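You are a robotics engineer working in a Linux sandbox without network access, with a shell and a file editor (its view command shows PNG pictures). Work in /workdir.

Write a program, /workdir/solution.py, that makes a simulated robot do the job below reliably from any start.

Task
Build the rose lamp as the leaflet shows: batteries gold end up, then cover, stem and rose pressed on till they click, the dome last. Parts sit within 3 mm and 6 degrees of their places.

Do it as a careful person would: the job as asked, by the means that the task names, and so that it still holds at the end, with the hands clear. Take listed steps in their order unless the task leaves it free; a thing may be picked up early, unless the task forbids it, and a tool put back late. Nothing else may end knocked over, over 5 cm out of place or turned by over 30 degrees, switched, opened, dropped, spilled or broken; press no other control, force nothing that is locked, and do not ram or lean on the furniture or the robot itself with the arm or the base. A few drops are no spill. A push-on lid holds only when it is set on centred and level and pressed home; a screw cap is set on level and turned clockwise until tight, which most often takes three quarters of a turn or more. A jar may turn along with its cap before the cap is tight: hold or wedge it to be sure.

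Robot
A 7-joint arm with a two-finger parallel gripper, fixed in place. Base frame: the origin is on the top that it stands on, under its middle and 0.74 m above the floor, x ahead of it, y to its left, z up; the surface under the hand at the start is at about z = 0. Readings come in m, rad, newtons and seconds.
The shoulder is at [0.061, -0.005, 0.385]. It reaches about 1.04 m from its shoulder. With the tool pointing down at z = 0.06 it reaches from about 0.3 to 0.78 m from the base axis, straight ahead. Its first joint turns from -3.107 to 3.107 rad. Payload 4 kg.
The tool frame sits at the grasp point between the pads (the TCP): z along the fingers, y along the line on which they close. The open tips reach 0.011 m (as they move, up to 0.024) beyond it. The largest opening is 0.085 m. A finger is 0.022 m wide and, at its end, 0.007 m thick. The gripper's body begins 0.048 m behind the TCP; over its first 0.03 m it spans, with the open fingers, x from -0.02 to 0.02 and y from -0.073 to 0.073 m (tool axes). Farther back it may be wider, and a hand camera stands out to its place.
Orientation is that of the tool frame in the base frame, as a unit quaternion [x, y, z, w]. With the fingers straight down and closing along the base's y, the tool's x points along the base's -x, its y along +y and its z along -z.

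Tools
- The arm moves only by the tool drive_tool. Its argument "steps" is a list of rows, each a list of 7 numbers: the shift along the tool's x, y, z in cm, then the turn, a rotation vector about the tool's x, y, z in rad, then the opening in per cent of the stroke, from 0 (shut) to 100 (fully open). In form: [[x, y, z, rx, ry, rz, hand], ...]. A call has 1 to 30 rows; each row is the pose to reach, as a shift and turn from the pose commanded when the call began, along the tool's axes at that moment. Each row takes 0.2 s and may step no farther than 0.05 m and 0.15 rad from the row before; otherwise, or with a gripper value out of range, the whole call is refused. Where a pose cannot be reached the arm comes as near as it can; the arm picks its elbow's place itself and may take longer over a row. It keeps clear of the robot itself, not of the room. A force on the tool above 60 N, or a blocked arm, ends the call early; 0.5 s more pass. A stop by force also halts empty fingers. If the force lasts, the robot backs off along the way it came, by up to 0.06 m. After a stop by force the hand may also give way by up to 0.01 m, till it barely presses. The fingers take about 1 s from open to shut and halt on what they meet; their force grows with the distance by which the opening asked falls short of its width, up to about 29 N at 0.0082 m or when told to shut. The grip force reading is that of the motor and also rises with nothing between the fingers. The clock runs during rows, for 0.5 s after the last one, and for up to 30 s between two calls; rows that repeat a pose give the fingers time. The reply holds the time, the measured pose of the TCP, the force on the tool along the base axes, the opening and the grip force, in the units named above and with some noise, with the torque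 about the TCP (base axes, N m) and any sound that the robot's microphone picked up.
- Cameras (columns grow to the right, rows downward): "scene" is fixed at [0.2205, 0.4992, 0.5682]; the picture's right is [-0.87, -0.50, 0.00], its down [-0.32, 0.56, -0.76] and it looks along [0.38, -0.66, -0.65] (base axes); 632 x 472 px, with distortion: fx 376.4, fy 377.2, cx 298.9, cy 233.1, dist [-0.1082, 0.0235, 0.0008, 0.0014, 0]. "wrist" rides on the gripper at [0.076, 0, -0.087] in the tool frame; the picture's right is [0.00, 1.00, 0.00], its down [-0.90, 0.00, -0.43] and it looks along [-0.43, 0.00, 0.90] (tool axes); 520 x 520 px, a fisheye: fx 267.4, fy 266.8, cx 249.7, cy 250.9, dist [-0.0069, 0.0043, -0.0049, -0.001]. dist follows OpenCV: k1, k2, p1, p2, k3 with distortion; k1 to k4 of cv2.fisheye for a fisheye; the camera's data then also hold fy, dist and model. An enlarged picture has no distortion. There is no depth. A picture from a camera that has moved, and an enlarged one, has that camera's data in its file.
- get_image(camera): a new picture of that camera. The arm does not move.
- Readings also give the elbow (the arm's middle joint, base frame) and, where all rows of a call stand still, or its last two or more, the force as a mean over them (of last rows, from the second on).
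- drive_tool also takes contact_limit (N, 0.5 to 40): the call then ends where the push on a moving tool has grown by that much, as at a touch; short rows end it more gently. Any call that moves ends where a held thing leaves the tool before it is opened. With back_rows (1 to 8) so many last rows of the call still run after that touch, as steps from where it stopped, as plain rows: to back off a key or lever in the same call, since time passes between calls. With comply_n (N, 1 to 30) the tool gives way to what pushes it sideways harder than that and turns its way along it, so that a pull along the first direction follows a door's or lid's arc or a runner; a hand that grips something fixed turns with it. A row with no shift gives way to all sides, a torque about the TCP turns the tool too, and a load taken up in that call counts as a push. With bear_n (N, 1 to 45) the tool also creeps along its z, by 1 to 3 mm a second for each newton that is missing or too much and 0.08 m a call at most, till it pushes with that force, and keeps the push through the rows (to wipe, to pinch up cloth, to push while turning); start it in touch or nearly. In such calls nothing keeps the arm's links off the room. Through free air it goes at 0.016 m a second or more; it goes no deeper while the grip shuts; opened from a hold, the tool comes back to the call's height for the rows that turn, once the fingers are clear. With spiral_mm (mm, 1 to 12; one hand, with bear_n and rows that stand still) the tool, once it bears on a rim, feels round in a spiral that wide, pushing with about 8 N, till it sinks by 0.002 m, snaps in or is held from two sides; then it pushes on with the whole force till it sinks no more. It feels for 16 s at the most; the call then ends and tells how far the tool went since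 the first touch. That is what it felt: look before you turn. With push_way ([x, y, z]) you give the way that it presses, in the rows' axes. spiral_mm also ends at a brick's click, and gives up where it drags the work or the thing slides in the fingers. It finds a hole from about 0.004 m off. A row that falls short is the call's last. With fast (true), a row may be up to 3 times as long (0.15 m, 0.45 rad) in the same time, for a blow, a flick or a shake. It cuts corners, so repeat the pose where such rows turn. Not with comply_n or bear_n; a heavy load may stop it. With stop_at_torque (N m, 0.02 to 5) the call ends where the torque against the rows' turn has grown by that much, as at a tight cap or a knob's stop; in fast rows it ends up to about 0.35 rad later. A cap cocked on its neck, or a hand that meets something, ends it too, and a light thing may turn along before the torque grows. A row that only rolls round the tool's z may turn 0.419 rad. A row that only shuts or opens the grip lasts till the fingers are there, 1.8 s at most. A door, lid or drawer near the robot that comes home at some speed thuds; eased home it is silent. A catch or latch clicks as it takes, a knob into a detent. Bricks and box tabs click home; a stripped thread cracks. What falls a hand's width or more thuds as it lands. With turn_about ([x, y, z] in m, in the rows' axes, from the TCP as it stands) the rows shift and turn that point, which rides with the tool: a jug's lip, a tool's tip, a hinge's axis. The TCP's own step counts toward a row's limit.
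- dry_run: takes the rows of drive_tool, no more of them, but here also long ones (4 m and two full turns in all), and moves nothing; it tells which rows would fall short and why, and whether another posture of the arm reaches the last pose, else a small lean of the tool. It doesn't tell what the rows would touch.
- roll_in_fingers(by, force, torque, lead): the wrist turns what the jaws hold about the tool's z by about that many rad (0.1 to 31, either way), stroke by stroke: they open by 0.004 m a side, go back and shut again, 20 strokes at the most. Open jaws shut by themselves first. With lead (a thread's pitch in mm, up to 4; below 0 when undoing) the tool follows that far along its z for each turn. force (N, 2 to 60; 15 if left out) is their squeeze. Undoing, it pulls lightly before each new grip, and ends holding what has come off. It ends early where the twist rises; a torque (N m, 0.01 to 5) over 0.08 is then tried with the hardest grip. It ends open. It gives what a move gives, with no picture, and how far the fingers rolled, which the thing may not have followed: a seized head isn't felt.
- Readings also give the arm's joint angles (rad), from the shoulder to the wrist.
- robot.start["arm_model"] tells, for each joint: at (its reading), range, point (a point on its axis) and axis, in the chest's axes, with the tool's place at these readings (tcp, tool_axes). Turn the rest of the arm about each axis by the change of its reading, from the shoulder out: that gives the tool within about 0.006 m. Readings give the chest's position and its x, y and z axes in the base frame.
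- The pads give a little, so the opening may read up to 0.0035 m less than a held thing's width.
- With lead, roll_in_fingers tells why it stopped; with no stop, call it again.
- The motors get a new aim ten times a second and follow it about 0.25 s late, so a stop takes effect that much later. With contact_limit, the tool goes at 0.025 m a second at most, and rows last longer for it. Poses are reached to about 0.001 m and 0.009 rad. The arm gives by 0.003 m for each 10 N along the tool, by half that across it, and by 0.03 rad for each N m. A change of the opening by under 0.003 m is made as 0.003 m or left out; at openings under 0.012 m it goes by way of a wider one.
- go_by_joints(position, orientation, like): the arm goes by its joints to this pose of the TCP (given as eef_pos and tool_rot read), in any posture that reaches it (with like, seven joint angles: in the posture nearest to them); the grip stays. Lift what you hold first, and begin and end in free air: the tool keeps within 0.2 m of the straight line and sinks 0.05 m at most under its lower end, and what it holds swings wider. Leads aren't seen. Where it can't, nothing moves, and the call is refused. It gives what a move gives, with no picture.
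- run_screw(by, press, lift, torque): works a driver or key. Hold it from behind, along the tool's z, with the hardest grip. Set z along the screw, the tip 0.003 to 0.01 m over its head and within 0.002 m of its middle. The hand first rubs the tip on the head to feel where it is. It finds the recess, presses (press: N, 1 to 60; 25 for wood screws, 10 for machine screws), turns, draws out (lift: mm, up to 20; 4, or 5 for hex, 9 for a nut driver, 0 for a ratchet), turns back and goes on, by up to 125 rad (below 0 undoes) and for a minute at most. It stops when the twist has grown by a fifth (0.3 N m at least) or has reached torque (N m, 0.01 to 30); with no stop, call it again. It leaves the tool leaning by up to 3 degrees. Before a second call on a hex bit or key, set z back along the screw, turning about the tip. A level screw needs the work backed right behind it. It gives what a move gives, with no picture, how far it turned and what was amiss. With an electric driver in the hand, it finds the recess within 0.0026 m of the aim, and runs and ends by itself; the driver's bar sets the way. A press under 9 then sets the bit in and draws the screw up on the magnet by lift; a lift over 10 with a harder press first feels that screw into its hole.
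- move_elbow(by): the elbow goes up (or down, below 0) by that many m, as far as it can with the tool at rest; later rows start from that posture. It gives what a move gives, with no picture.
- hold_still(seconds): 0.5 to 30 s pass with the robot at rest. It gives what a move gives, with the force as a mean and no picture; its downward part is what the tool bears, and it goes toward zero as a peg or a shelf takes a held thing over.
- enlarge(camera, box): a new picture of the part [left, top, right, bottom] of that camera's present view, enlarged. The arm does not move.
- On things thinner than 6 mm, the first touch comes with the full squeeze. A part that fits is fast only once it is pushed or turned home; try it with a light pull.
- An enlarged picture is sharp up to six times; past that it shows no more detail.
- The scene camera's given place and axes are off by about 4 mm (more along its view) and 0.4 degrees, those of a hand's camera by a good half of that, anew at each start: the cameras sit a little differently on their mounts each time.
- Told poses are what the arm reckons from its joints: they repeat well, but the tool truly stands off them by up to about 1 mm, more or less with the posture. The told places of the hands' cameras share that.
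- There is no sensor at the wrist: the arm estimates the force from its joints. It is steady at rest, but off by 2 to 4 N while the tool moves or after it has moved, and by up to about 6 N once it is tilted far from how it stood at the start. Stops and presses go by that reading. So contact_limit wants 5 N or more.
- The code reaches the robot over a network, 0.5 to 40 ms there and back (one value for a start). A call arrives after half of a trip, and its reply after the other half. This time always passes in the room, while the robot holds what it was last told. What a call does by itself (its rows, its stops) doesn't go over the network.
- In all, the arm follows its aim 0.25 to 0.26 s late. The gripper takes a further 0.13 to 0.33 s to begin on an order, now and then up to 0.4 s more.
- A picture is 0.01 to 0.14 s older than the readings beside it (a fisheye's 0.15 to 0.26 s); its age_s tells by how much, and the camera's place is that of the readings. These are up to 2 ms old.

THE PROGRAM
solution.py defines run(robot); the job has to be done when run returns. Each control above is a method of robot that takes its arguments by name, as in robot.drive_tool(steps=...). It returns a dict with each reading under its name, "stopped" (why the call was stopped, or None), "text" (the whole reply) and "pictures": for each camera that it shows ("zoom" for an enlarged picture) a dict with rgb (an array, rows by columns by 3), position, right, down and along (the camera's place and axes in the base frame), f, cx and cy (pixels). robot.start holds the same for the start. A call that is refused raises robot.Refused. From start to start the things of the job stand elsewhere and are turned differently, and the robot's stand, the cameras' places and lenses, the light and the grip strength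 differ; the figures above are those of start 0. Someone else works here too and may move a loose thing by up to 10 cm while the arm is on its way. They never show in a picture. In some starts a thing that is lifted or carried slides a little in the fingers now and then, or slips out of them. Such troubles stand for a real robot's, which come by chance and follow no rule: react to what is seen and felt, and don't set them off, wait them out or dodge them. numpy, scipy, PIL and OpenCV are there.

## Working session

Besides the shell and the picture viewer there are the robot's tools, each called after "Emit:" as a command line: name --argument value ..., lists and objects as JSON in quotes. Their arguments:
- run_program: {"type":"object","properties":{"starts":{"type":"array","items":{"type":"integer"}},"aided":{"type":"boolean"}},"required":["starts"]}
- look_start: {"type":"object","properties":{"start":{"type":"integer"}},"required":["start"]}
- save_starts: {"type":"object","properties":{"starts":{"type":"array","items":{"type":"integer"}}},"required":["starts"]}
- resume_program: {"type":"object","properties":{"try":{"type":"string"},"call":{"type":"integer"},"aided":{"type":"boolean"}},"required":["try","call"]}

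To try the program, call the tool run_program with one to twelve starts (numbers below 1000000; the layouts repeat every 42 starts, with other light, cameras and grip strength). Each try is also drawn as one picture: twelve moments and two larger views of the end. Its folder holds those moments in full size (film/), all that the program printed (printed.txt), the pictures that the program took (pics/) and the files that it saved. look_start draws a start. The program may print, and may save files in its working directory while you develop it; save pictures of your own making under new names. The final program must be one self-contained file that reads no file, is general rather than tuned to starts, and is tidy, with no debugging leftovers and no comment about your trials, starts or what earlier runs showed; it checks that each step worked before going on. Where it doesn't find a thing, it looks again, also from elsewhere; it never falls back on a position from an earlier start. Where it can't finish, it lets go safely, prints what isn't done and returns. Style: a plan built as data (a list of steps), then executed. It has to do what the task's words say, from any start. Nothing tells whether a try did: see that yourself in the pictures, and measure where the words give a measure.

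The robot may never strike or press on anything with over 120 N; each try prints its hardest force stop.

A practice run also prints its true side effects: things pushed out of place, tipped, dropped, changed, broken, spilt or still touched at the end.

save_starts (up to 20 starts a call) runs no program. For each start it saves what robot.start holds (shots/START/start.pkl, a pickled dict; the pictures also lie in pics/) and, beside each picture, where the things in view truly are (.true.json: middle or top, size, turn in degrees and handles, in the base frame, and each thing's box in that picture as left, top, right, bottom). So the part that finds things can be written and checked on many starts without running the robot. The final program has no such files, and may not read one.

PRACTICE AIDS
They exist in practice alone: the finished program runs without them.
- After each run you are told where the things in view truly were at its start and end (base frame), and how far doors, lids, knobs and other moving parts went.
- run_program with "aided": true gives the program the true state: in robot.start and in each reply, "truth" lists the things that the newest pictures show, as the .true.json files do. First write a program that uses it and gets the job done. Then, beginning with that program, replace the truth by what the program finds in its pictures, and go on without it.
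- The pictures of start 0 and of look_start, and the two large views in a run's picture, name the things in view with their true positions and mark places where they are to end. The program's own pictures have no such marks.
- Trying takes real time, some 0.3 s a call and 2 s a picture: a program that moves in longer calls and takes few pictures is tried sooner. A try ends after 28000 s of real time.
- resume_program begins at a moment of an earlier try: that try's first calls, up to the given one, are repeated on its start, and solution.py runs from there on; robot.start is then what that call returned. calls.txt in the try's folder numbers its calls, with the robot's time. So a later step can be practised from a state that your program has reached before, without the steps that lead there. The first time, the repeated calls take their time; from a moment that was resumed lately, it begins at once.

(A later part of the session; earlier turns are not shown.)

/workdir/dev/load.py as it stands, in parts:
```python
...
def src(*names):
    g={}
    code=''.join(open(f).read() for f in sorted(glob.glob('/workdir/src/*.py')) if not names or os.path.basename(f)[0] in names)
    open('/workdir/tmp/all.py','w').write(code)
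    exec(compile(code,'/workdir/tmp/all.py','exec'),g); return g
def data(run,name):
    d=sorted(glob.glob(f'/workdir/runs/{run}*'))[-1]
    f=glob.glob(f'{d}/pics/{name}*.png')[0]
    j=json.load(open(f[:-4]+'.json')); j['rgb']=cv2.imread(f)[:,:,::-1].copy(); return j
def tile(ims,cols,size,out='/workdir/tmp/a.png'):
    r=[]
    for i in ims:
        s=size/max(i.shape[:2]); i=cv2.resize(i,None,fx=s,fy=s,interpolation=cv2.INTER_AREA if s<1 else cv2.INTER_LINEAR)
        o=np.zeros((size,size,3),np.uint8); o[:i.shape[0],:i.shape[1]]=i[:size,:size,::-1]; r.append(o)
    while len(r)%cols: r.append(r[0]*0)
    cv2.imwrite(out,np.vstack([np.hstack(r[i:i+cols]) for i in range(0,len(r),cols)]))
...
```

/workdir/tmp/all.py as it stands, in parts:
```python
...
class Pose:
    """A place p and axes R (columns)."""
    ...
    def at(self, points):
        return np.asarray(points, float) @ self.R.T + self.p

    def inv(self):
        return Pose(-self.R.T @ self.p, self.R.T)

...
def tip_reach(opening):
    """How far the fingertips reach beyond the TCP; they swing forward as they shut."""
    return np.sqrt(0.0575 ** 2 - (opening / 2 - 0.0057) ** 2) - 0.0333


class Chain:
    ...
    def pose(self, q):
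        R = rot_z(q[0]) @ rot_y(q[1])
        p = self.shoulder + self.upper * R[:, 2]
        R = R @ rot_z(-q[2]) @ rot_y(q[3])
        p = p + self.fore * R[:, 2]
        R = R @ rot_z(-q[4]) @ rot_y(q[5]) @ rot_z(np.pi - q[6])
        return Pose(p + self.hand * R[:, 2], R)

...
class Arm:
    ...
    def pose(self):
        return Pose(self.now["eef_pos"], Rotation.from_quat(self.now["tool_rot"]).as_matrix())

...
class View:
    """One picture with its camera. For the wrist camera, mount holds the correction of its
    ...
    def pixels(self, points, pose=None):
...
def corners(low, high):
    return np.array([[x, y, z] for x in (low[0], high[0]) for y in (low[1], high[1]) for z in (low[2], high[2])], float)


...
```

View /workdir/tmp/a.png

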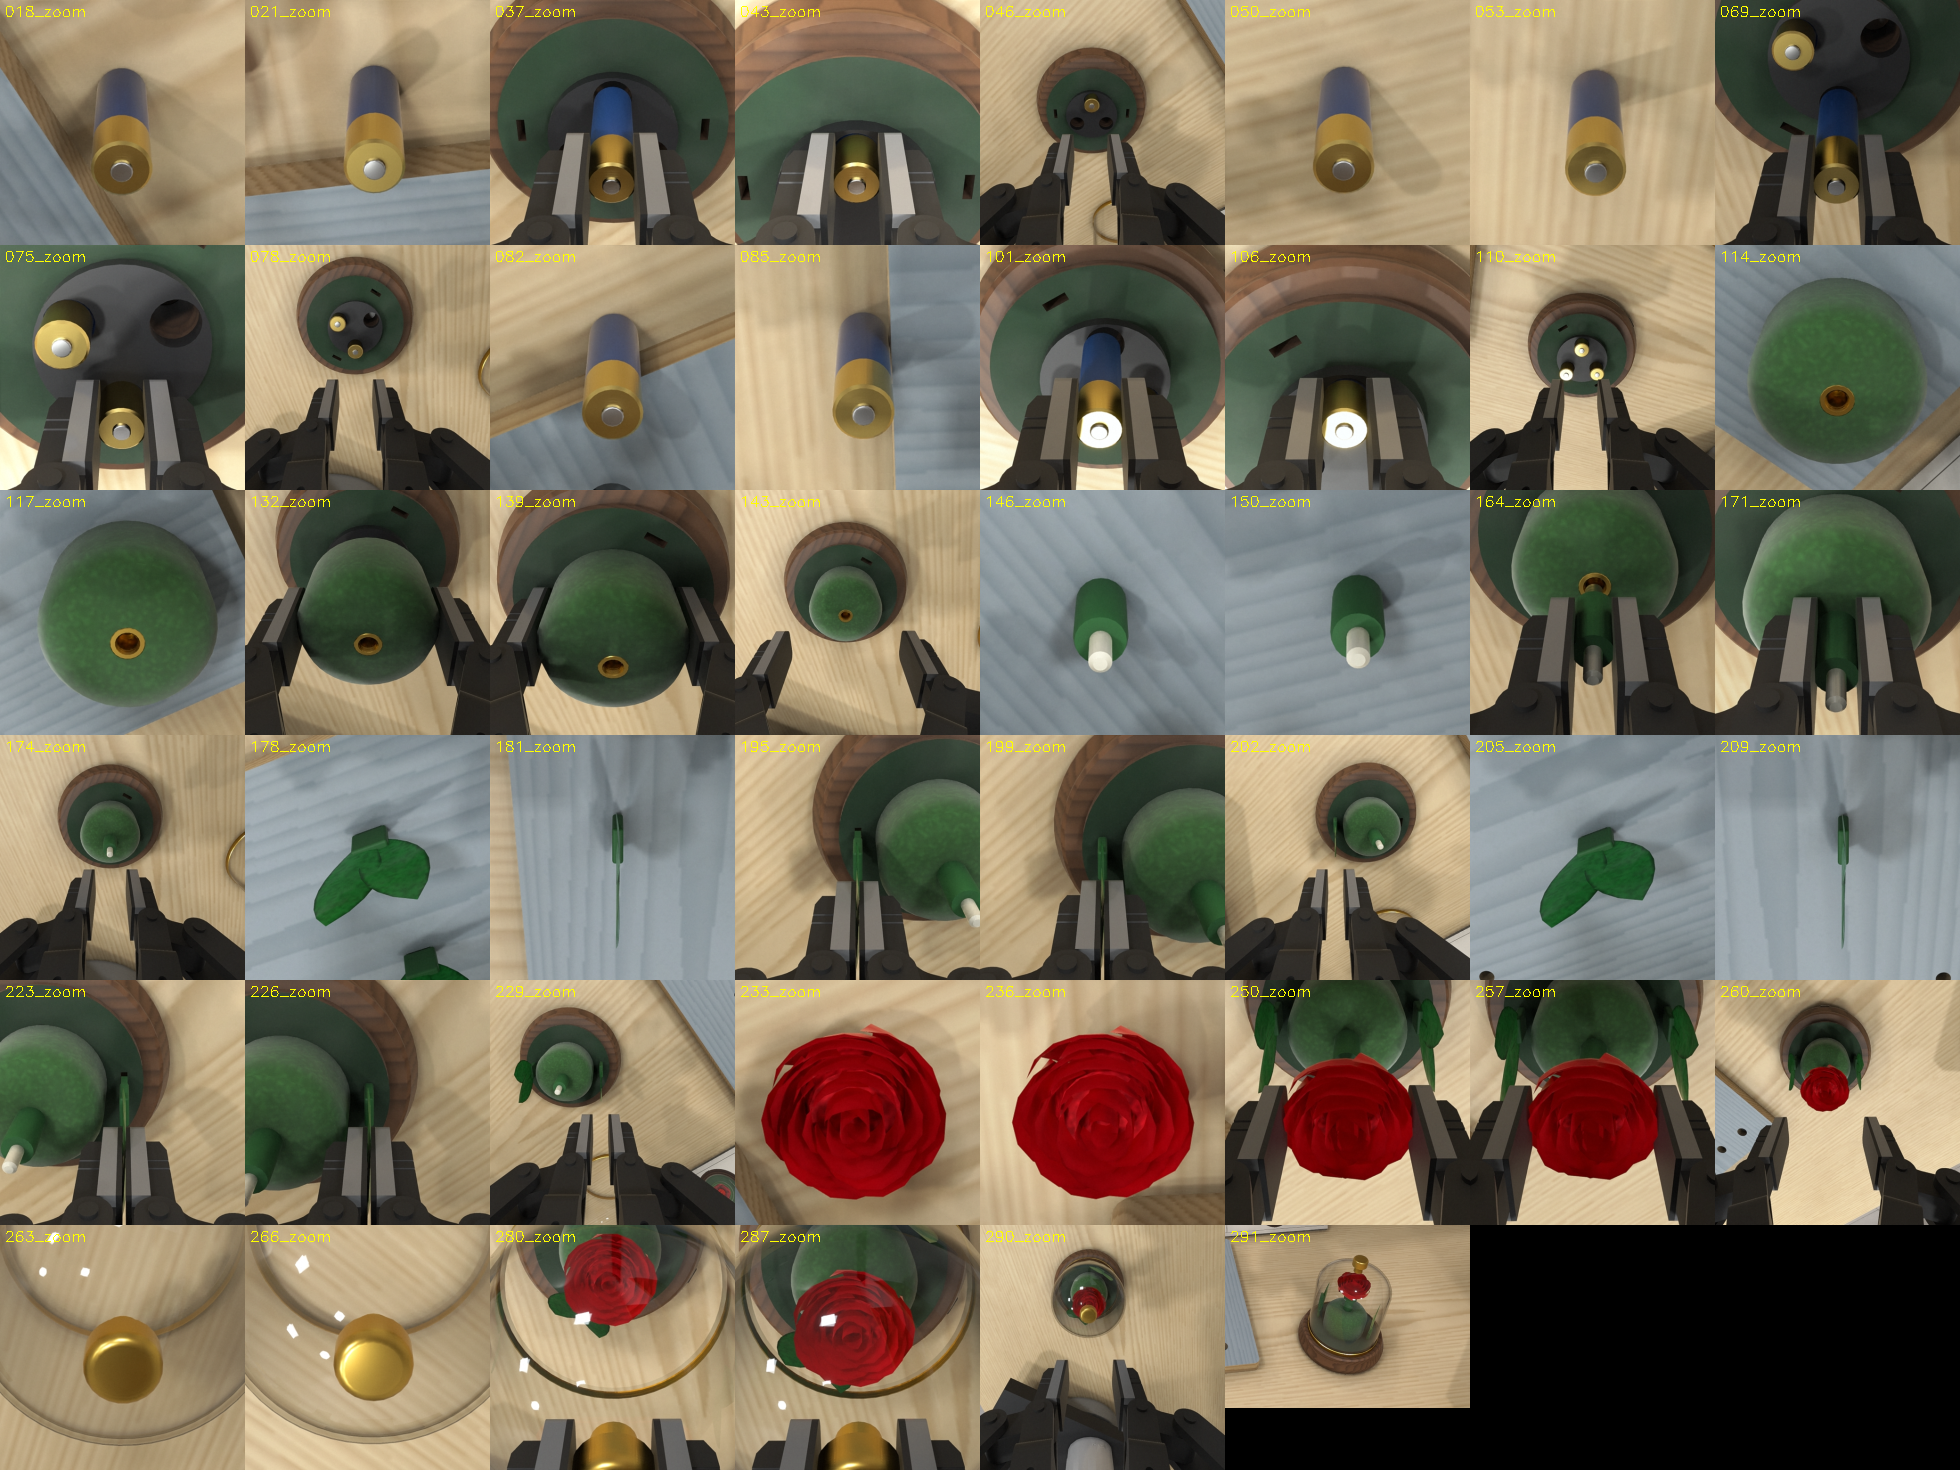

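```bash
cd /workdir/dev; cat > grip.py <<'E'
from load import *
g=src(); globals().update(g)
def boxes(w):
    y,z=w/2,tip_reach(w); out=[]
    for s in (-1,1):
        for x,t,z0,z1 in ((0.011,0.0075,0,0.038),(0.012,0.015,0.014,0.04),(0.015,0.031,0.034,0.06)):
            out.append(((-x,s*y,z-z1),(x,s*(y+t),z-z0)))
    out+=[((-0.02,-0.073,-0.095),(0.02,0.073,-0.04)),((-0.04,-0.045,-0.15),(0.04,0.045,-0.065)),((-0.047,-0.047,-0.36),(0.047,0.047,-0.14)),
      ((0.03,-0.022,-0.125),(0.105,0.022,-0.075)),((0.03,-0.05,-0.185),(0.09,0.05,-0.14))]
    return out
def draw(im,v,tool,bs):
    for k,(lo,hi) in enumerate(bs):
        c=tool.at(corners(lo,hi))
        for i in range(8):
            for j in range(i):
                if bin(i^j).count('1')==1:
                    P=np.linspace(c[i],c[j],8)
                    if (((P-v.pose.p)@v.pose.axis)<0.01).any(): continue
                    cv2.polylines(im,[np.round(v.pixels(P)).astype(np.int32)],False,[(0,255,255),(255,0,255),(255,255,0)][k%3],1)
    return im
m=np.array([0.0006,-0.0005,0.0004,0.0049,-0.0029,0.0022])
it=Pose([0.076,0,-0.087],np.array([[0,1,0],[-0.9026,0,-0.4305],[-0.4305,0,0.9026]]).T)
ims=[]
for n,w in (('037',0.0141),('139',0.0603),('110',0.022)):
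    v=View(data('009',n),m); ims.append(draw(v.rgb.copy(),v,v.told@it.inv(),boxes(w)[:7]))
for s in (14,22,23):
    d=pickle.load(open(f'/workdir/shots/{s}/start.pkl','rb')); v=View(d['pictures']['scene'])
    tool=Pose(d['eef_pos'],Rotation.from_quat(d['tool_rot']).as_matrix())
    c=v.pixels(tool.at([0,0,-0.08])).astype(int); k=3
    v.rgb=cv2.resize(v.rgb,None,fx=k,fy=k,interpolation=cv2.INTER_CUBIC); v.f=v.f*k; v.centre=(v.centre+.5)*k-.5
    im=draw(v.rgb.copy(),v,tool,boxes(0.085)); c=c*k
    ims.append(im[max(0,c[1]-280):max(0,c[1]-280)+560,max(0,c[0]-280):max(0,c[0]-280)+560])
tile(ims,3,520)
E
python3 grip.py
```

```text
(no output)
```

View /workdir/tmp/a.png

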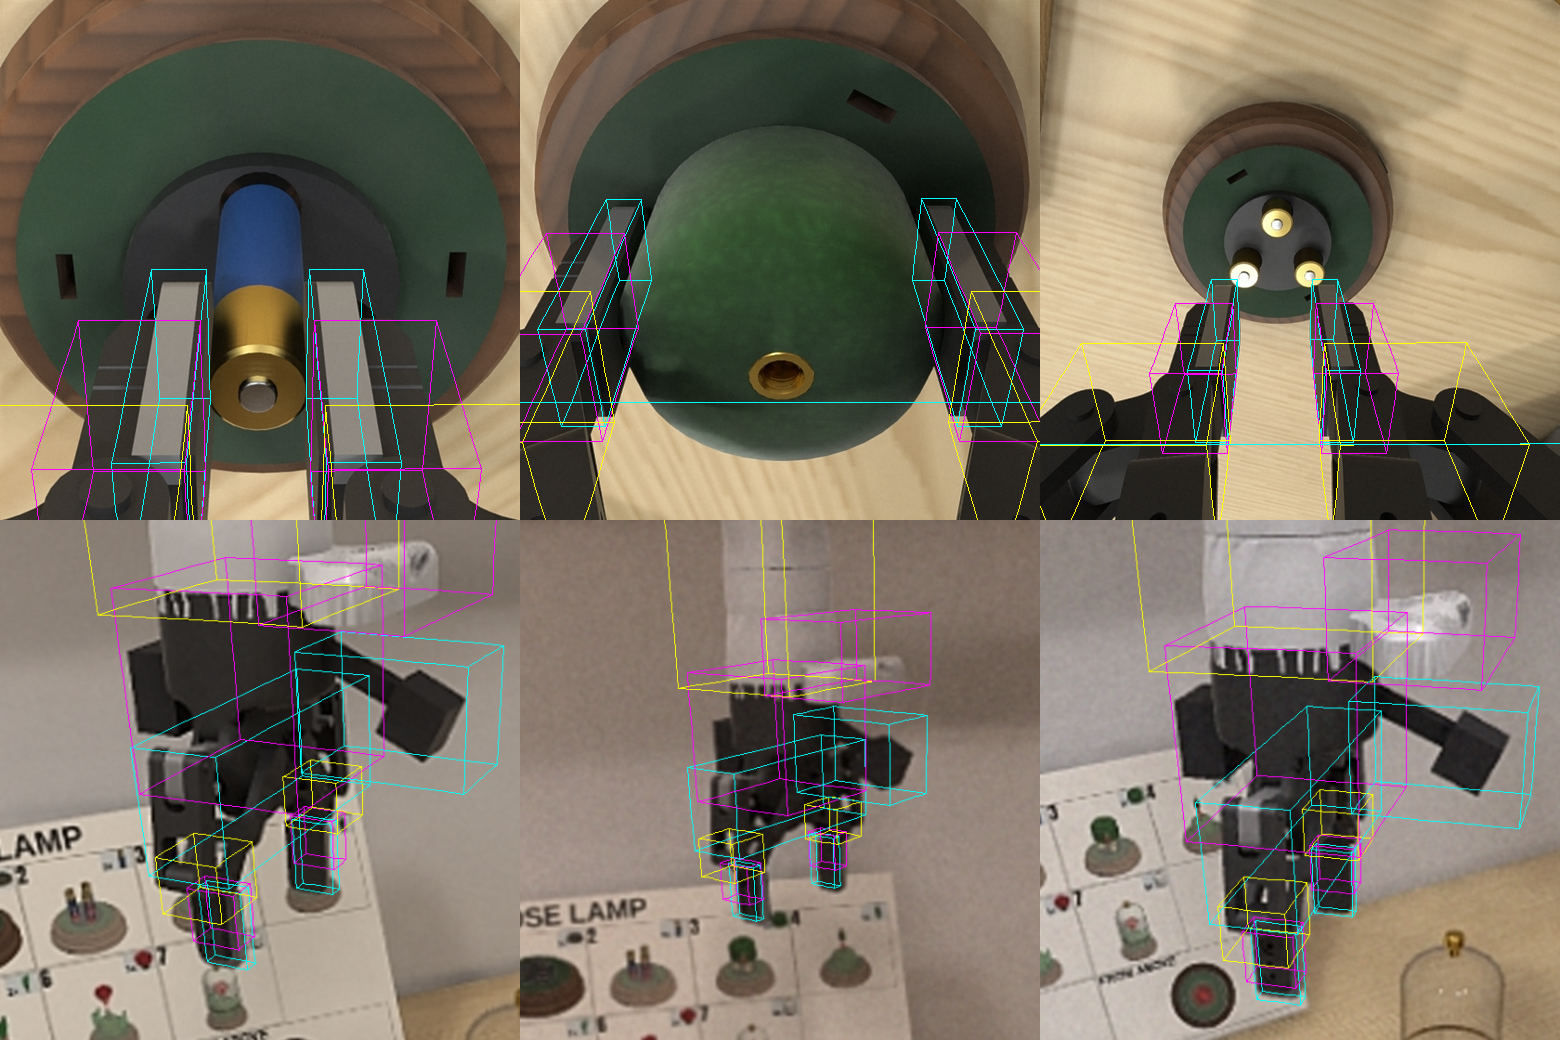

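```bash
cd /workdir && ls && cat build.sh && wc -l src/*.py dev/*.py && cat src/a_geom.py src/b_arm.py
```

```text
__pycache__
build.sh
dev
pics
runs
sheet.py
shots
solution.py
src
start0
tab.py
tmp
#!/bin/bash
cd /workdir; cat src/*.py "$@" > solution.py; python3 -m py_compile solution.py
   92 src/a_geom.py
  162 src/b_arm.py
   92 src/c_cam.py
  216 src/d_shape.py
   35 src/e_kit.py
   15 dev/bp.py
   14 dev/col.py
    8 dev/dbg.py
   11 dev/e1.py
   37 dev/e2.py
   23 dev/e3.py
   47 dev/e4.py
   47 dev/fit2.py
   36 dev/fitdims.py
   33 dev/grip.py
   46 dev/lib0.py
   23 dev/load.py
   13 dev/mont.py
  950 total
import cv2
import numpy as np
from scipy import ndimage
from scipy.optimize import least_squares
from scipy.spatial.transform import Rotation

rad = np.radians
UP = np.array([0.0, 0.0, 1.0])


class Trouble(Exception):
    """A step did not work out; it may be tried again."""


# ---------------------------------------------------------------- geometry

def unit(v):
    v = np.asarray(v, float)
    return v / np.maximum(np.linalg.norm(v, axis=-1, keepdims=True), 1e-12)


def wrap(angle):
    return (angle + np.pi) % (2 * np.pi) - np.pi


def spin(vector):
    return Rotation.from_rotvec(vector).as_matrix()


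def turn_of(matrix):
    return Rotation.from_matrix(matrix).as_rotvec()


def rot_y(a):
    return np.array([[np.cos(a), 0, np.sin(a)], [0, 1, 0], [-np.sin(a), 0, np.cos(a)]])


def rot_z(a):
    return np.array([[np.cos(a), -np.sin(a), 0], [np.sin(a), np.cos(a), 0], [0, 0, 1]])


def level(heading):
    return np.array([np.cos(heading), np.sin(heading), 0.0])


def angle_between(a, b):
    return float(np.arccos(np.clip(unit(a) @ unit(b), -1, 1)))


def swing(a, b):
    """The shortest rotation that takes direction a to direction b."""
    axis = np.cross(a, b)
    if np.linalg.norm(axis) < 1e-9:
        axis = np.cross(a, [0.6, 0.8, 0.0])
    return spin(unit(axis) * angle_between(a, b))


def aim(heading, pitch=0.0, roll=0.0):
    """Tool axes. The camera faces the heading; pitch swings the fingers from straight down
    toward the heading and roll swings them to its left."""
    return rot_z(heading) @ rot_y(-pitch) @ spin([roll, 0, 0]) @ np.diag([-1.0, 1.0, -1.0])


class Pose:
    """A place p and axes R (columns)."""

    def __init__(self, p, R=None):
        self.p = np.array(p, float)
        self.R = np.eye(3) if R is None else np.array(R, float)

    def __matmul__(self, other):
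        return Pose(self.at(other.p), self.R @ other.R)

    def at(self, points):
        return np.asarray(points, float) @ self.R.T + self.p

    def inv(self):
        return Pose(-self.R.T @ self.p, self.R.T)

    def moved(self, shift):
        return Pose(self.p + shift, self.R)

    def raised(self, height):
        return self.moved(height * UP)

    @property
    def axis(self):
        return self.R[:, 2]

    @property
    def yaw(self):
        return float(np.arctan2(self.R[1, 0], self.R[0, 0]))


# ---------------------------------------------------------------- the arm

STROKE = 0.085


def tip_reach(opening):
    """How far the fingertips reach beyond the TCP; they swing forward as they shut."""
    return np.sqrt(0.0575 ** 2 - (opening / 2 - 0.0057) ** 2) - 0.0333


class Chain:
    """Closed-form kinematics of the arm with its elbow straight up."""

    def __init__(self, start):
        model = start["arm_model"]
        points = np.array(model["point"])
        self.shoulder = np.array(start["chest position"]) + [points[0][0], points[0][1], 0.0]
        self.upper = np.linalg.norm(points[3] - points[1])
        self.fore = np.linalg.norm(points[5] - points[3])
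        self.hand = np.linalg.norm(np.array(model["tcp"]) - points[5])
        self.low, self.high = np.array(model["range"]).T

    def pose(self, q):
        R = rot_z(q[0]) @ rot_y(q[1])
        p = self.shoulder + self.upper * R[:, 2]
        R = R @ rot_z(-q[2]) @ rot_y(q[3])
        p = p + self.fore * R[:, 2]
        R = R @ rot_z(-q[4]) @ rot_y(q[5]) @ rot_z(np.pi - q[6])
        return Pose(p + self.hand * R[:, 2], R)

    def joints(self, pose):
        """Joint angles for a tool pose, or None beyond the reach."""
        w = pose.p - self.hand * pose.axis - self.shoulder
        far = np.linalg.norm(w)
        bend = (far ** 2 - self.upper ** 2 - self.fore ** 2) / (2 * self.upper * self.fore)
        if abs(bend) >= 1:
            return None
        q1, q4 = np.arctan2(w[1], w[0]), np.arccos(bend)
        q2 = np.arccos(w[2] / far) - np.arctan2(self.fore * np.sin(q4), self.upper + self.fore * bend)
        M = (rot_z(q1) @ rot_y(q2 + q4)).T @ pose.R
        return np.array([q1, q2, 0.0, q4, -np.arctan2(M[1, 2], M[0, 2]), np.arccos(np.clip(M[2, 2], -1, 1)),
                         wrap(np.pi - np.arctan2(M[2, 1], -M[2, 0]))])

    def ease(self, pose):
        """How far (rad) a pose is from the ends of the joints and from singular postures."""
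        q = self.joints(pose)
        if q is None:
            return -1.0
        return min(np.min(q - self.low), np.min(self.high - q), q[3] - 0.2, q[5] - 0.15, 2.2 - abs(q[4]))

    def inward(self, point):
        """The heading from a point to the arm's base."""
        return float(np.arctan2(self.shoulder[1] - point[1], self.shoulder[0] - point[0]))


class Arm:
    """Moves the tool through poses and keeps the newest readings."""

    def __init__(self, robot):
        self.robot = robot
        self.chain = Chain(robot.start)
        self.now = robot.start
        self.asked = STROKE

    @property
    def pose(self):
        return Pose(self.now["eef_pos"], Rotation.from_quat(self.now["tool_rot"]).as_matrix())

    @property
    def q(self):
        return np.array(self.now["joint angles"])

    @property
    def opening(self):
        return self.now["opening"]

    @property
    def force(self):
        return np.array(self.now["contact_force"])

    def rows(self, poses):
        back = self.pose.inv()
        local = [back @ pose for pose in poses]
        hand = float(np.clip(100 * self.asked / STROKE, 0, 100))
        return [[*map(float, 100 * step.p), *map(float, turn_of(step.R)), hand] for step in local]

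    def drive(self, poses, **options):
        self.now = self.robot.drive_tool(steps=self.rows(poses), **options)
        return self.now["stopped"]

    @staticmethod
    def line(a, b, stride=0.03, twist=0.12):
        turn = turn_of(a.R.T @ b.R)
        n = int(max(1, np.ceil(np.linalg.norm(b.p - a.p) / stride), np.ceil(np.linalg.norm(turn) / twist)))
        return [Pose(a.p + (b.p - a.p) * k / n, a.R @ spin(turn * k / n)) for k in range(1, n + 1)]

    def arc(self, a, b, q=None):
        """Poses from a to b round the arm's base, the tool turning the way that the joints allow."""
        qa = self.chain.joints(a) if q is None else q
        qb = self.chain.joints(b)
        if qa is None or qb is None:
            raise Trouble("a pose is out of reach")
        shares = np.linspace(0, 1, 25)
        raw = [self.chain.pose(qa + s * (qb - qa)) for s in shares]
        off = turn_of(raw[0].R.T @ a.R)
        ends = [pose.p - self.chain.shoulder for pose in (a, b)]
        radius = np.interp(shares, [0, 1], [np.hypot(*e[:2]) for e in ends])
        bearing = np.interp(shares, [0, 1], [np.arctan2(e[1], e[0]) for e in ends])
        fine = [Pose(self.chain.shoulder * [1, 1, 0] + r * level(t) + UP * (a.p[2] + s * (b.p[2] - a.p[2])),
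                     pose.R @ spin(off * (1 - s))) for s, r, t, pose in zip(shares, radius, bearing, raw)]
        cost = np.cumsum([0] + [max(np.linalg.norm(u.p - v.p) / 0.035, np.linalg.norm(turn_of(u.R.T @ v.R)) / 0.13)
                                for u, v in zip(fine, fine[1:])])
        path = []
        for mark in np.linspace(0, cost[-1], int(np.ceil(cost[-1])) + 1)[1:-1]:
            i = int(np.searchsorted(cost, mark)) - 1
            s, u, v = (mark - cost[i]) / (cost[i + 1] - cost[i]), fine[i], fine[i + 1]
            path.append(Pose(u.p + s * (v.p - u.p), u.R @ spin(s * turn_of(u.R.T @ v.R))))
        return path + [b]

    def follow(self, path):
        """Drives through the poses, in as few calls as the rows' limits allow."""
        while path:
            here = self.pose
            path = self.line(here, path[0], 0.048, 0.145) + path[1:]
            n = 1
            while n < min(30, len(path)) and np.linalg.norm(turn_of(here.R.T @ path[n].R)) < 2.9:
                n += 1
            if self.drive(path[:n]):
                raise Trouble("the arm was stopped: %s" % self.now["stopped"])
            path = path[n:]

    def go(self, pose, stride=0.03):
        self.follow(self.line(self.pose, pose, stride) + [pose])

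    def settle(self, pose, within=0.0002):
        """Takes out what is left between the tool and a pose."""
        for _ in range(3):
            here = self.pose
            if np.linalg.norm(here.p - pose.p) < within and np.linalg.norm(turn_of(here.R.T @ pose.R)) < 0.004:
                break
            self.follow([pose, pose])

    def travel(self, pose, height):
        """Goes to a pose: up to the height, across and down."""
        here = self.pose
        a = here.raised(max(0.0, height - here.p[2]))
        b = pose.raised(max(0.0, height - pose.p[2]))
        path = self.line(here, a) if a.p[2] > here.p[2] else []
        path += self.arc(a, b, None if path and abs(self.q[2]) < 0.2 else self.q)
        self.follow(path + (self.line(b, pose) if b.p[2] > pose.p[2] else []) + [pose])

    def unwind(self, pose):
        """Goes to a pose by the joints, ending with the elbow straight up."""
        self.now = self.robot.go_by_joints(position=pose.p.tolist(), like=self.chain.joints(pose).tolist(),
                                           orientation=Rotation.from_matrix(pose.R).as_quat().tolist())

    def grip(self, opening):
        self.asked = opening
        self.drive([self.pose] * 2)
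        return self.opening
```

```bash
cd /workdir && cat src/c_cam.py src/d_shape.py src/e_kit.py
```

```text
# ---------------------------------------------------------------- pictures

class View:
    """One picture with its camera. For the wrist camera, mount holds the correction of its
    told place (first three numbers) and axes (last three), in the camera's own axes."""

    def __init__(self, data, mount=None, blockers=()):
        self.rgb = np.asarray(data["rgb"])
        u, _, v = np.linalg.svd(np.column_stack([data["right"], data["down"], data["along"]]))
        self.told = Pose(data["position"], u @ v)
        self.mount = mount
        self.blockers = blockers
        self.maps = {}
        self.f = np.array([data["f"], data.get("fy", data["f"])])
        self.centre = np.array([data["cx"], data["cy"]])
        self.model = data.get("model")
        self.dist = np.array(data["dist"], float) if self.model else None
        self.size = np.array(self.rgb.shape[1::-1])

    @property
    def pose(self):
        return self.told if self.mount is None else self.told @ Pose(self.mount[:3], spin(self.mount[3:]))

    def pixels(self, points, pose=None):
        pose = pose or self.pose
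        v = (np.asarray(points, float) - pose.p) @ pose.R
        if self.model == "fisheye":
            r = np.maximum(np.linalg.norm(v[..., :2], axis=-1, keepdims=True), 1e-12)
            t = np.minimum(np.arctan2(r, v[..., 2:]), 1.45)
            xy = v[..., :2] / r * t * (1 + sum(k * t ** (2 * i + 2) for i, k in enumerate(self.dist)))
        else:
            xy = v[..., :2] / np.maximum(v[..., 2:], 1e-4)
            if self.model:
                k1, k2, p1, p2, k3 = self.dist
                x, y = xy[..., 0], xy[..., 1]
                s = np.minimum(x * x + y * y, 3.0)
                gain = 1 + k1 * s + k2 * s ** 2 + k3 * s ** 3
                xy = np.stack([x * gain + 2 * p1 * x * y + p2 * (s + 2 * x * x),
                               y * gain + 2 * p2 * x * y + p1 * (s + 2 * y * y)], -1)
        return xy * self.f + self.centre

    def rays(self, pixels):
        pixels = np.asarray(pixels, float)
        xy = (pixels - self.centre) / self.f
        if self.model == "fisheye":
            r = np.maximum(np.linalg.norm(xy, axis=-1, keepdims=True), 1e-12)
            t = r
            for _ in range(5):
                t = r / (1 + sum(k * t ** (2 * i + 2) for i, k in enumerate(self.dist)))
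            v = np.concatenate([xy / r * np.sin(t), np.cos(t)], -1)
        else:
            if self.model:
                xy = cv2.undistortPoints(xy.reshape(-1, 1, 2), np.eye(3), self.dist).reshape(xy.shape)
            v = unit(np.concatenate([xy, np.ones_like(xy[..., :1])], -1))
        return v @ self.pose.R.T

    def ground(self, pixels, height):
        """Where the rays through these pixels meet a level plane."""
        rays, eye = self.rays(pixels), self.pose.p
        return eye + rays * (height - eye[2]) / np.minimum(rays[..., 2:], -1e-3)

    def shows(self, pixels, margin=0):
        return np.all((pixels >= margin) & (pixels <= self.size - 1 - margin), axis=-1)


class Eye:
    """The wrist camera."""

    def __init__(self, arm):
        self.arm = arm
        self.mount = np.zeros(6)
        self.lens = View(arm.robot.start["pictures"]["wrist"])
        self.in_tool = arm.pose.inv() @ self.lens.told

    def whole(self):
        return View(self.arm.robot.get_image(camera="wrist")["pictures"]["wrist"], self.mount)

    def zoom(self, point, radius):
        """An enlarged picture of the ball of this radius round a point."""
        camera = self.arm.pose @ self.in_tool
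        middle = self.lens.pixels(point, camera)
        half = np.clip(self.lens.f[0] * radius / np.linalg.norm(point - camera.p), 40, 170)
        middle = np.clip(middle, half, self.lens.size - 1 - half)
        box = [int(round(x)) for x in (*(middle - half), *(middle + half))]
        return View(self.arm.robot.enlarge(camera="wrist", box=box)["pictures"]["zoom"], self.mount)

    def stand(self, point, distance, heading, slant):
        """The tool pose from which the camera looks at a point, slant off the vertical."""
        R = aim(heading, slant - angle_between(self.in_tool.axis, UP))
        return Pose(point - R @ (self.in_tool.axis * distance + self.in_tool.p), R)


# ---------------------------------------------------------------- shapes and their outlines

def soft(x, width):
    return np.clip(0.5 + x / (2 * width), 0, 1)


def colour_map(view, name):
    """How much each pixel looks like one of the kit's colours, from 0 to 1."""
    if name not in view.maps:
        rgb = cv2.GaussianBlur(view.rgb.astype(np.float32), (0, 0), 0.8) + 4
        a, b = np.log(rgb[..., 0] / rgb[..., 1]), np.log(rgb[..., 2] / rgb[..., 1])
        light = rgb.max(axis=2) / max(np.percentile(rgb[::4, ::4, 0], 90), 130)
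        view.maps[name] = {
            "green": lambda: soft(np.minimum(-a, 0.02 - b) - 0.07, 0.05) * soft(-a - b - 0.14, 0.06),
            "red": lambda: soft(a - 0.75, 0.15) * soft(a - b - 0.6, 0.15) * soft(b + 0.45, 0.15),
            "gold": lambda: soft(-b - 0.55, 0.12) * soft(a + 0.08, 0.05) * soft(0.6 - a, 0.1) * soft(light - 0.3, 0.1),
            "navy": lambda: soft(0.55 - light, 0.1) * soft(b - a + 0.05, 0.08) * soft(b + 0.12, 0.06),
            "blue": lambda: soft(0.62 - light, 0.1) * soft(b - 0.17, 0.06) * soft(b - a - 0.24, 0.08),
            "brown": lambda: soft(a - 0.24, 0.06) * soft(0.75 - a, 0.1) * soft(b + 0.55, 0.1) * soft(0.85 - light, 0.1),
            "grey": lambda: soft(0.13 - np.abs(a), 0.05) * soft(0.17 - np.abs(b), 0.05) * soft(0.7 - light, 0.1),
            "hole": lambda: soft(0.24 - light, 0.08),
            "board": lambda: soft(b + 0.06, 0.03) * soft(b - a - 0.01, 0.03) * soft(0.2 - b, 0.05) * soft(light - 0.3, 0.08),
            "paper": lambda: soft(b + 0.16, 0.04) * soft(a - b - 0.02, 0.03) * soft(light - 0.6, 0.1),
        }.get(name, lambda: np.zeros_like(a))().astype(np.float32)
    return view.maps[name]


def sample(image, pixels):
    pixels = pixels.astype(np.float32)
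    return cv2.remap(image, pixels[..., 0], pixels[..., 1], cv2.INTER_LINEAR, borderMode=cv2.BORDER_REPLICATE)


def ring(radius, z, at=(0.0, 0.0)):
    t = np.linspace(0, 2 * np.pi, 48, endpoint=False)
    return np.column_stack([at[0] + radius * np.cos(t), at[1] + radius * np.sin(t), np.full(len(t), z)])


def corners(low, high):
    return np.array([[x, y, z] for x in (low[0], high[0]) for y in (low[1], high[1]) for z in (low[2], high[2])], float)


def barrel(colour, *profile):
    """A convex solid of revolution from its (radius, height) corners, in mm."""
    return colour, np.vstack([ring(r, z) for r, z in profile]) / 1000, 0


def disc(colour, radius, z, facing=1, at=(0.0, 0.0)):
    """A round mark that is seen from above (facing 1) or from below (-1), in mm."""
    return colour, ring(radius, z, at) / 1000, facing


class Shape:
    """A thing drawn as coloured patches (colour, points, facing), stacked along its z axis.
    A patch is the hull of its points; one with facing None is a flat polygon."""

    def __init__(self, *patches):
        self.colours = [patch[0] for patch in patches]
        self.facing = [patch[2] for patch in patches]
        self.points = np.vstack([patch[1] for patch in patches])
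        self.first = np.cumsum([0] + [len(patch[1]) for patch in patches])
        self.height = np.array([patch[1][:, 2].mean() for patch in patches])

    def draw(self, view, pose):
        """A picture of patch numbers (-1 outside), and each patch's border as indices of points."""
        pixels = np.clip(view.pixels(pose.at(self.points)), -3000, 3000)
        eye = pose.inv().at(view.pose.p)[2]
        labels = np.full(view.rgb.shape[:2], -1, np.int16)
        borders = []
        for k in np.argsort(-np.abs(self.height - eye), kind="stable"):
            if self.facing[k] and self.facing[k] * (eye - self.height[k]) <= 0:
                continue
            index = np.arange(self.first[k], self.first[k + 1])
            if self.facing[k] is not None:
                index = index[cv2.convexHull(pixels[index].astype(np.float32), returnPoints=False)[:, 0]]
            cv2.fillPoly(labels, [np.round(pixels[index] * 16).astype(np.int32)], int(k), shift=4)
            borders.append((k, index))
        return labels, borders, pixels

    def outline(self, view, pose, blockers=(), spacing=5.0):
        """Points on the visible borders between colours: their places on the thing, their outward
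        normals in the picture and the patches inside and outside."""
        labels, borders, pixels = self.draw(view, pose)
        rank = np.full(len(self.colours) + 1, -1)
        rank[[k for k, _ in borders]] = np.arange(len(borders))
        rows = []
        for k, i in borders:
            j = np.roll(i, -1)
            edge = pixels[j] - pixels[i]
            length = np.linalg.norm(edge, axis=1)
            ends = np.cumsum(length)
            marks = np.arange(spacing / 2, ends[-1], spacing)
            side = np.searchsorted(ends, marks)
            share = 1 - (ends[side] - marks) / length[side]
            sense = np.sign(np.sum(pixels[i, 0] * pixels[j, 1] - pixels[j, 0] * pixels[i, 1]))
            normal = sense * unit(edge[side][:, ::-1] * [1, -1])
            rows.append(np.column_stack([i[side], j[side], share, normal, np.full(len(side), k)]))
        rows = np.vstack(rows)
        local = self.between(rows)
        at = view.pixels(pose.at(local))
        keep = view.shows(at, 6) & ~hidden(view.pose.p, pose.at(local), blockers)
        rows, local, at = rows[keep], local[keep], at[keep]
        normal, patch = rows[:, 3:5], rows[:, 5].astype(int)
        inner, outer = (labels[tuple(np.round(at + s * normal).astype(int).T[::-1])] for s in (-2, 2))
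        names = np.array(self.colours + [""])
        keep = (inner == patch) & (names[outer] != names[patch]) & (rank[outer] < rank[patch])
        self.rows = rows[keep]
        return local[keep], normal[keep], names[patch[keep]], names[outer[keep]]

    def between(self, rows):
        return self.points[rows[:, 0].astype(int)] * (1 - rows[:, 2:3]) + self.points[rows[:, 1].astype(int)] * rows[:, 2:3]


class Box:
    """A block, from low to high in the axes of a pose."""

    def __init__(self, pose, low, high):
        self.pose = pose @ Pose((np.array(low) + high) / 2)
        self.half = np.abs(np.array(high) - low) / 2

    def gap(self, points):
        out = np.abs((points - self.pose.p) @ self.pose.R) - self.half
        return np.linalg.norm(np.maximum(out, 0), axis=-1) + np.minimum(out.max(axis=-1), 0)


def hidden(eye, points, boxes, margin=0.001):
    """Which points lie behind one of the boxes as seen from the eye."""
    result = np.zeros(len(points), bool)
    for box in boxes:
        start = (eye - box.pose.p) @ box.pose.R
        way = (points - eye) @ box.pose.R + 1e-12
        a, b = (-box.half - margin - start) / way, (box.half + margin - start) / way
        enter, leave = np.minimum(a, b).max(axis=1), np.maximum(a, b).min(axis=1)
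        result |= (enter < leave) & (enter < 1) & (enter > 0)
    return result


def find_edges(view, at, normal, inside, outside, reach):
    """Searches along each normal for the border. Gives its offset in pixels and its strength."""
    width = 2 if reach <= 4 else 4
    steps = np.arange(-reach - width - 1, reach + width + 2, dtype=np.float32)
    tangent = normal[:, ::-1] * [1, -1]
    lines = at[:, None] + steps[None, :, None] * normal[:, None]

    def jump(profile):
        total = np.cumsum(profile, axis=1)
        n = len(steps) - 2 * width
        before = total[:, width - 1:width - 1 + n] - total[:, :n] + profile[:, :n]
        return (total[:, 2 * width:] - total[:, width:width + n] - before) / width

    rgb = sum(sample(view.rgb, lines + s * tangent[:, None]).astype(np.float32) for s in (-1.5, 0, 1.5)) / 3
    contrast = np.linalg.norm(jump(rgb), axis=2)
    fits = np.zeros(lines.shape[:2], np.float32)
    for names, sign in ((inside, -1), (outside, 1)):
        for name in set(names) - {""}:
            fits[names == name] += sign * sample(colour_map(view, name), lines[names == name])
    offsets = steps[width:-width]
    score = (np.clip(jump(fits), -0.1, 1) + 0.15) * np.sqrt(contrast) * np.exp(-0.4 * (offsets / (reach + 1)) ** 2)
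    rows = np.arange(len(at))
    best = 1 + np.argmax(score[:, 1:-1], axis=1)
    for _ in range(2):
        near = np.clip(best[:, None] + [-1, 0, 1], 1, len(offsets) - 2)
        best = near[rows, np.argmax(contrast[rows[:, None], near], axis=1)]
    left, peak, right = (contrast[rows, best + s] for s in (-1, 0, 1))
    shift = np.clip(0.5 * (left - right) / np.minimum(left - 2 * peak + right, -1e-3), -1, 1)
    strength = soft(peak - 14, 8) * (peak >= np.maximum(left, right)) * soft(score[rows, best] - 1.2, 1.0)
    return offsets[best] + shift, strength


def fit_outline(shape, pose, views, leeway, reaches=(0.006, 0.003, 0.0015, 0.0007, 0.0005), blockers=(), mount=None):
    """Moves a shape till its outline lies on the edges in the pictures.

    leeway tells how far the given pose may be off: a shift along and a turn about the base axes
    (six numbers), or the axes of a pose given with it. With mount, the wrist camera's correction is
    fitted too, in place. Gives the pose and the share of the outline that lies on an edge."""
    frame, sigma = leeway if isinstance(leeway[0], Pose) else (Pose(pose.p), leeway)
    scale = np.array([*sigma, *([0.003] * 3 + [0.005] * 3 if mount is not None else [])], float)
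    x = np.zeros(len(scale))
    if mount is not None:
        x[6:] = mount / scale[6:]

    def place(x):
        step = x * scale
        if mount is not None:
            mount[:] = step[6:]
        return frame @ Pose(step[:3], spin(step[3:6])) @ frame.inv() @ pose

    share = 0.0
    for reach in reaches:
        now, lines = place(x), []
        for view in views:
            local, normal, inside, outside = shape.outline(view, now, [*blockers, *view.blockers])
            if len(local):
                per_metre = view.f[0] / np.linalg.norm(now.at(local.mean(axis=0)) - view.pose.p)
                pixels = int(np.clip(round(reach * per_metre), 3, 60))
                at = view.pixels(now.at(local))
                offset, strength = find_edges(view, at, normal, inside, outside, pixels)
                lines.append((view, local, normal, at + normal * offset[:, None], strength, max(0.7, pixels / 5)))
        if sum(len(line[1]) for line in lines) < 12:
            return now, 0.0

        def misses(x):
            now = place(x)
            return np.concatenate([np.sum((view.pixels(now.at(local)) - goal) * normal, axis=1) / spread
                                   for view, local, normal, goal, _, spread in lines])

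        strength = np.concatenate([line[4] for line in lines])
        for widen in (3.0, 1.5, 1.0, 1.0):
            miss = misses(x)
            slope = np.column_stack([(misses(x + 1e-3 * e) - miss) / 1e-3 for e in np.eye(len(x))])
            weight = 0.25 * strength / (1 + (miss / widen) ** 2) ** 1.5
            x = x - np.linalg.solve(slope.T @ (slope * weight[:, None]) + np.eye(len(x)), slope.T @ (weight * miss) + x)
        spread = np.concatenate([np.full(len(line[1]), line[5]) for line in lines])
        share = float(np.mean((strength > 0.3) & (np.abs(misses(x) * spread) < 1.5)))
    return place(x), share


# ---------------------------------------------------------------- the kit (mm, from each part's foot)

FELT, DECK, LEDGE, BOARD_TOP = 0.034, 0.040, 0.0255, 0.018
WELLS = [0.0175 * level(rad(t)) for t in (90, 210, 330)]
SLOTS = [np.array([x, 0.0, 0.0]) for x in (-0.038, 0.038)]
BLADE = np.array([(7.2, 22.8), (10.3, 26.6), (14.2, 31.8), (17.3, 37.8), (19.4, 44.3), (20.1, 50.8), (19.5, 57.8),
                  (17.7, 64.6), (13.6, 72.0), (6.8, 67.1), (2.4, 61.3)])


def block(colour, low, high, facing=0):
    return colour, corners(low, high) / 1000, facing


def blades():
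    yz = np.vstack([BLADE, [(0, 57.1)], BLADE[::-1] * [-1, 1]])
    return "green", np.column_stack([np.zeros(len(yz)), yz]) / 1000, None


SHAPES = {
    "base": Shape(barrel("brown", (62, 0), (63, 3), (63, 10), (58, 25.5)), barrel("brown", (47.5, 25.5), (47.5, 34)),
                  disc("green", 47.5, 34), barrel("hole", (26.2, 34), (26.2, 40)), disc("grey", 26.2, 40),
                  *[disc("hole", 7.4, 40.01, 1, 1000 * well[:2]) for well in WELLS],
                  *[block("hole", (1000 * x - 1.6, -5, 34.01), (1000 * x + 1.6, 5, 34.01), 1) for x, _, _ in SLOTS]),
    "battery": Shape(barrel("navy", (6.5, 0), (7, 0.6), (7, 33)), barrel("gold", (7, 33), (7, 48.4), (6.4, 49)),
                     barrel("steel", (2.6, 49), (2.6, 50.4))),
    "cover": Shape(barrel("green", (30, 0), (30, 28), (24, 34.5), (5.5, 37)), disc("gold", 5.5, 37.1)),
    "stem": Shape(barrel("steel", (2.3, 0), (2.9, 0.8), (2.9, 11)), barrel("green", (6, 11), (6, 31), (5.5, 33)),
                  barrel("white", (2.5, 33), (2.5, 42.6), (1.5, 43.8))),
    "leaf": Shape(blades(), block("green", (-2, -7, 12), (2, 7, 26)), block("green", (-1.3, -4.6, 0), (1.3, 4.6, 12))),
    "rose": Shape(barrel("green", (9, 0), (9, 11)), disc("hole", 2.7, -0.01, -1),
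                  barrel("red", (9, 11), (14, 13), (20, 21), (21.3, 30), (15, 38), (8, 40))),
    "dome": Shape(barrel("gold", (5.9, 121), (4.5, 130)), barrel("gold", (8, 130), (10, 132), (10, 141), (8, 143))),
}
```

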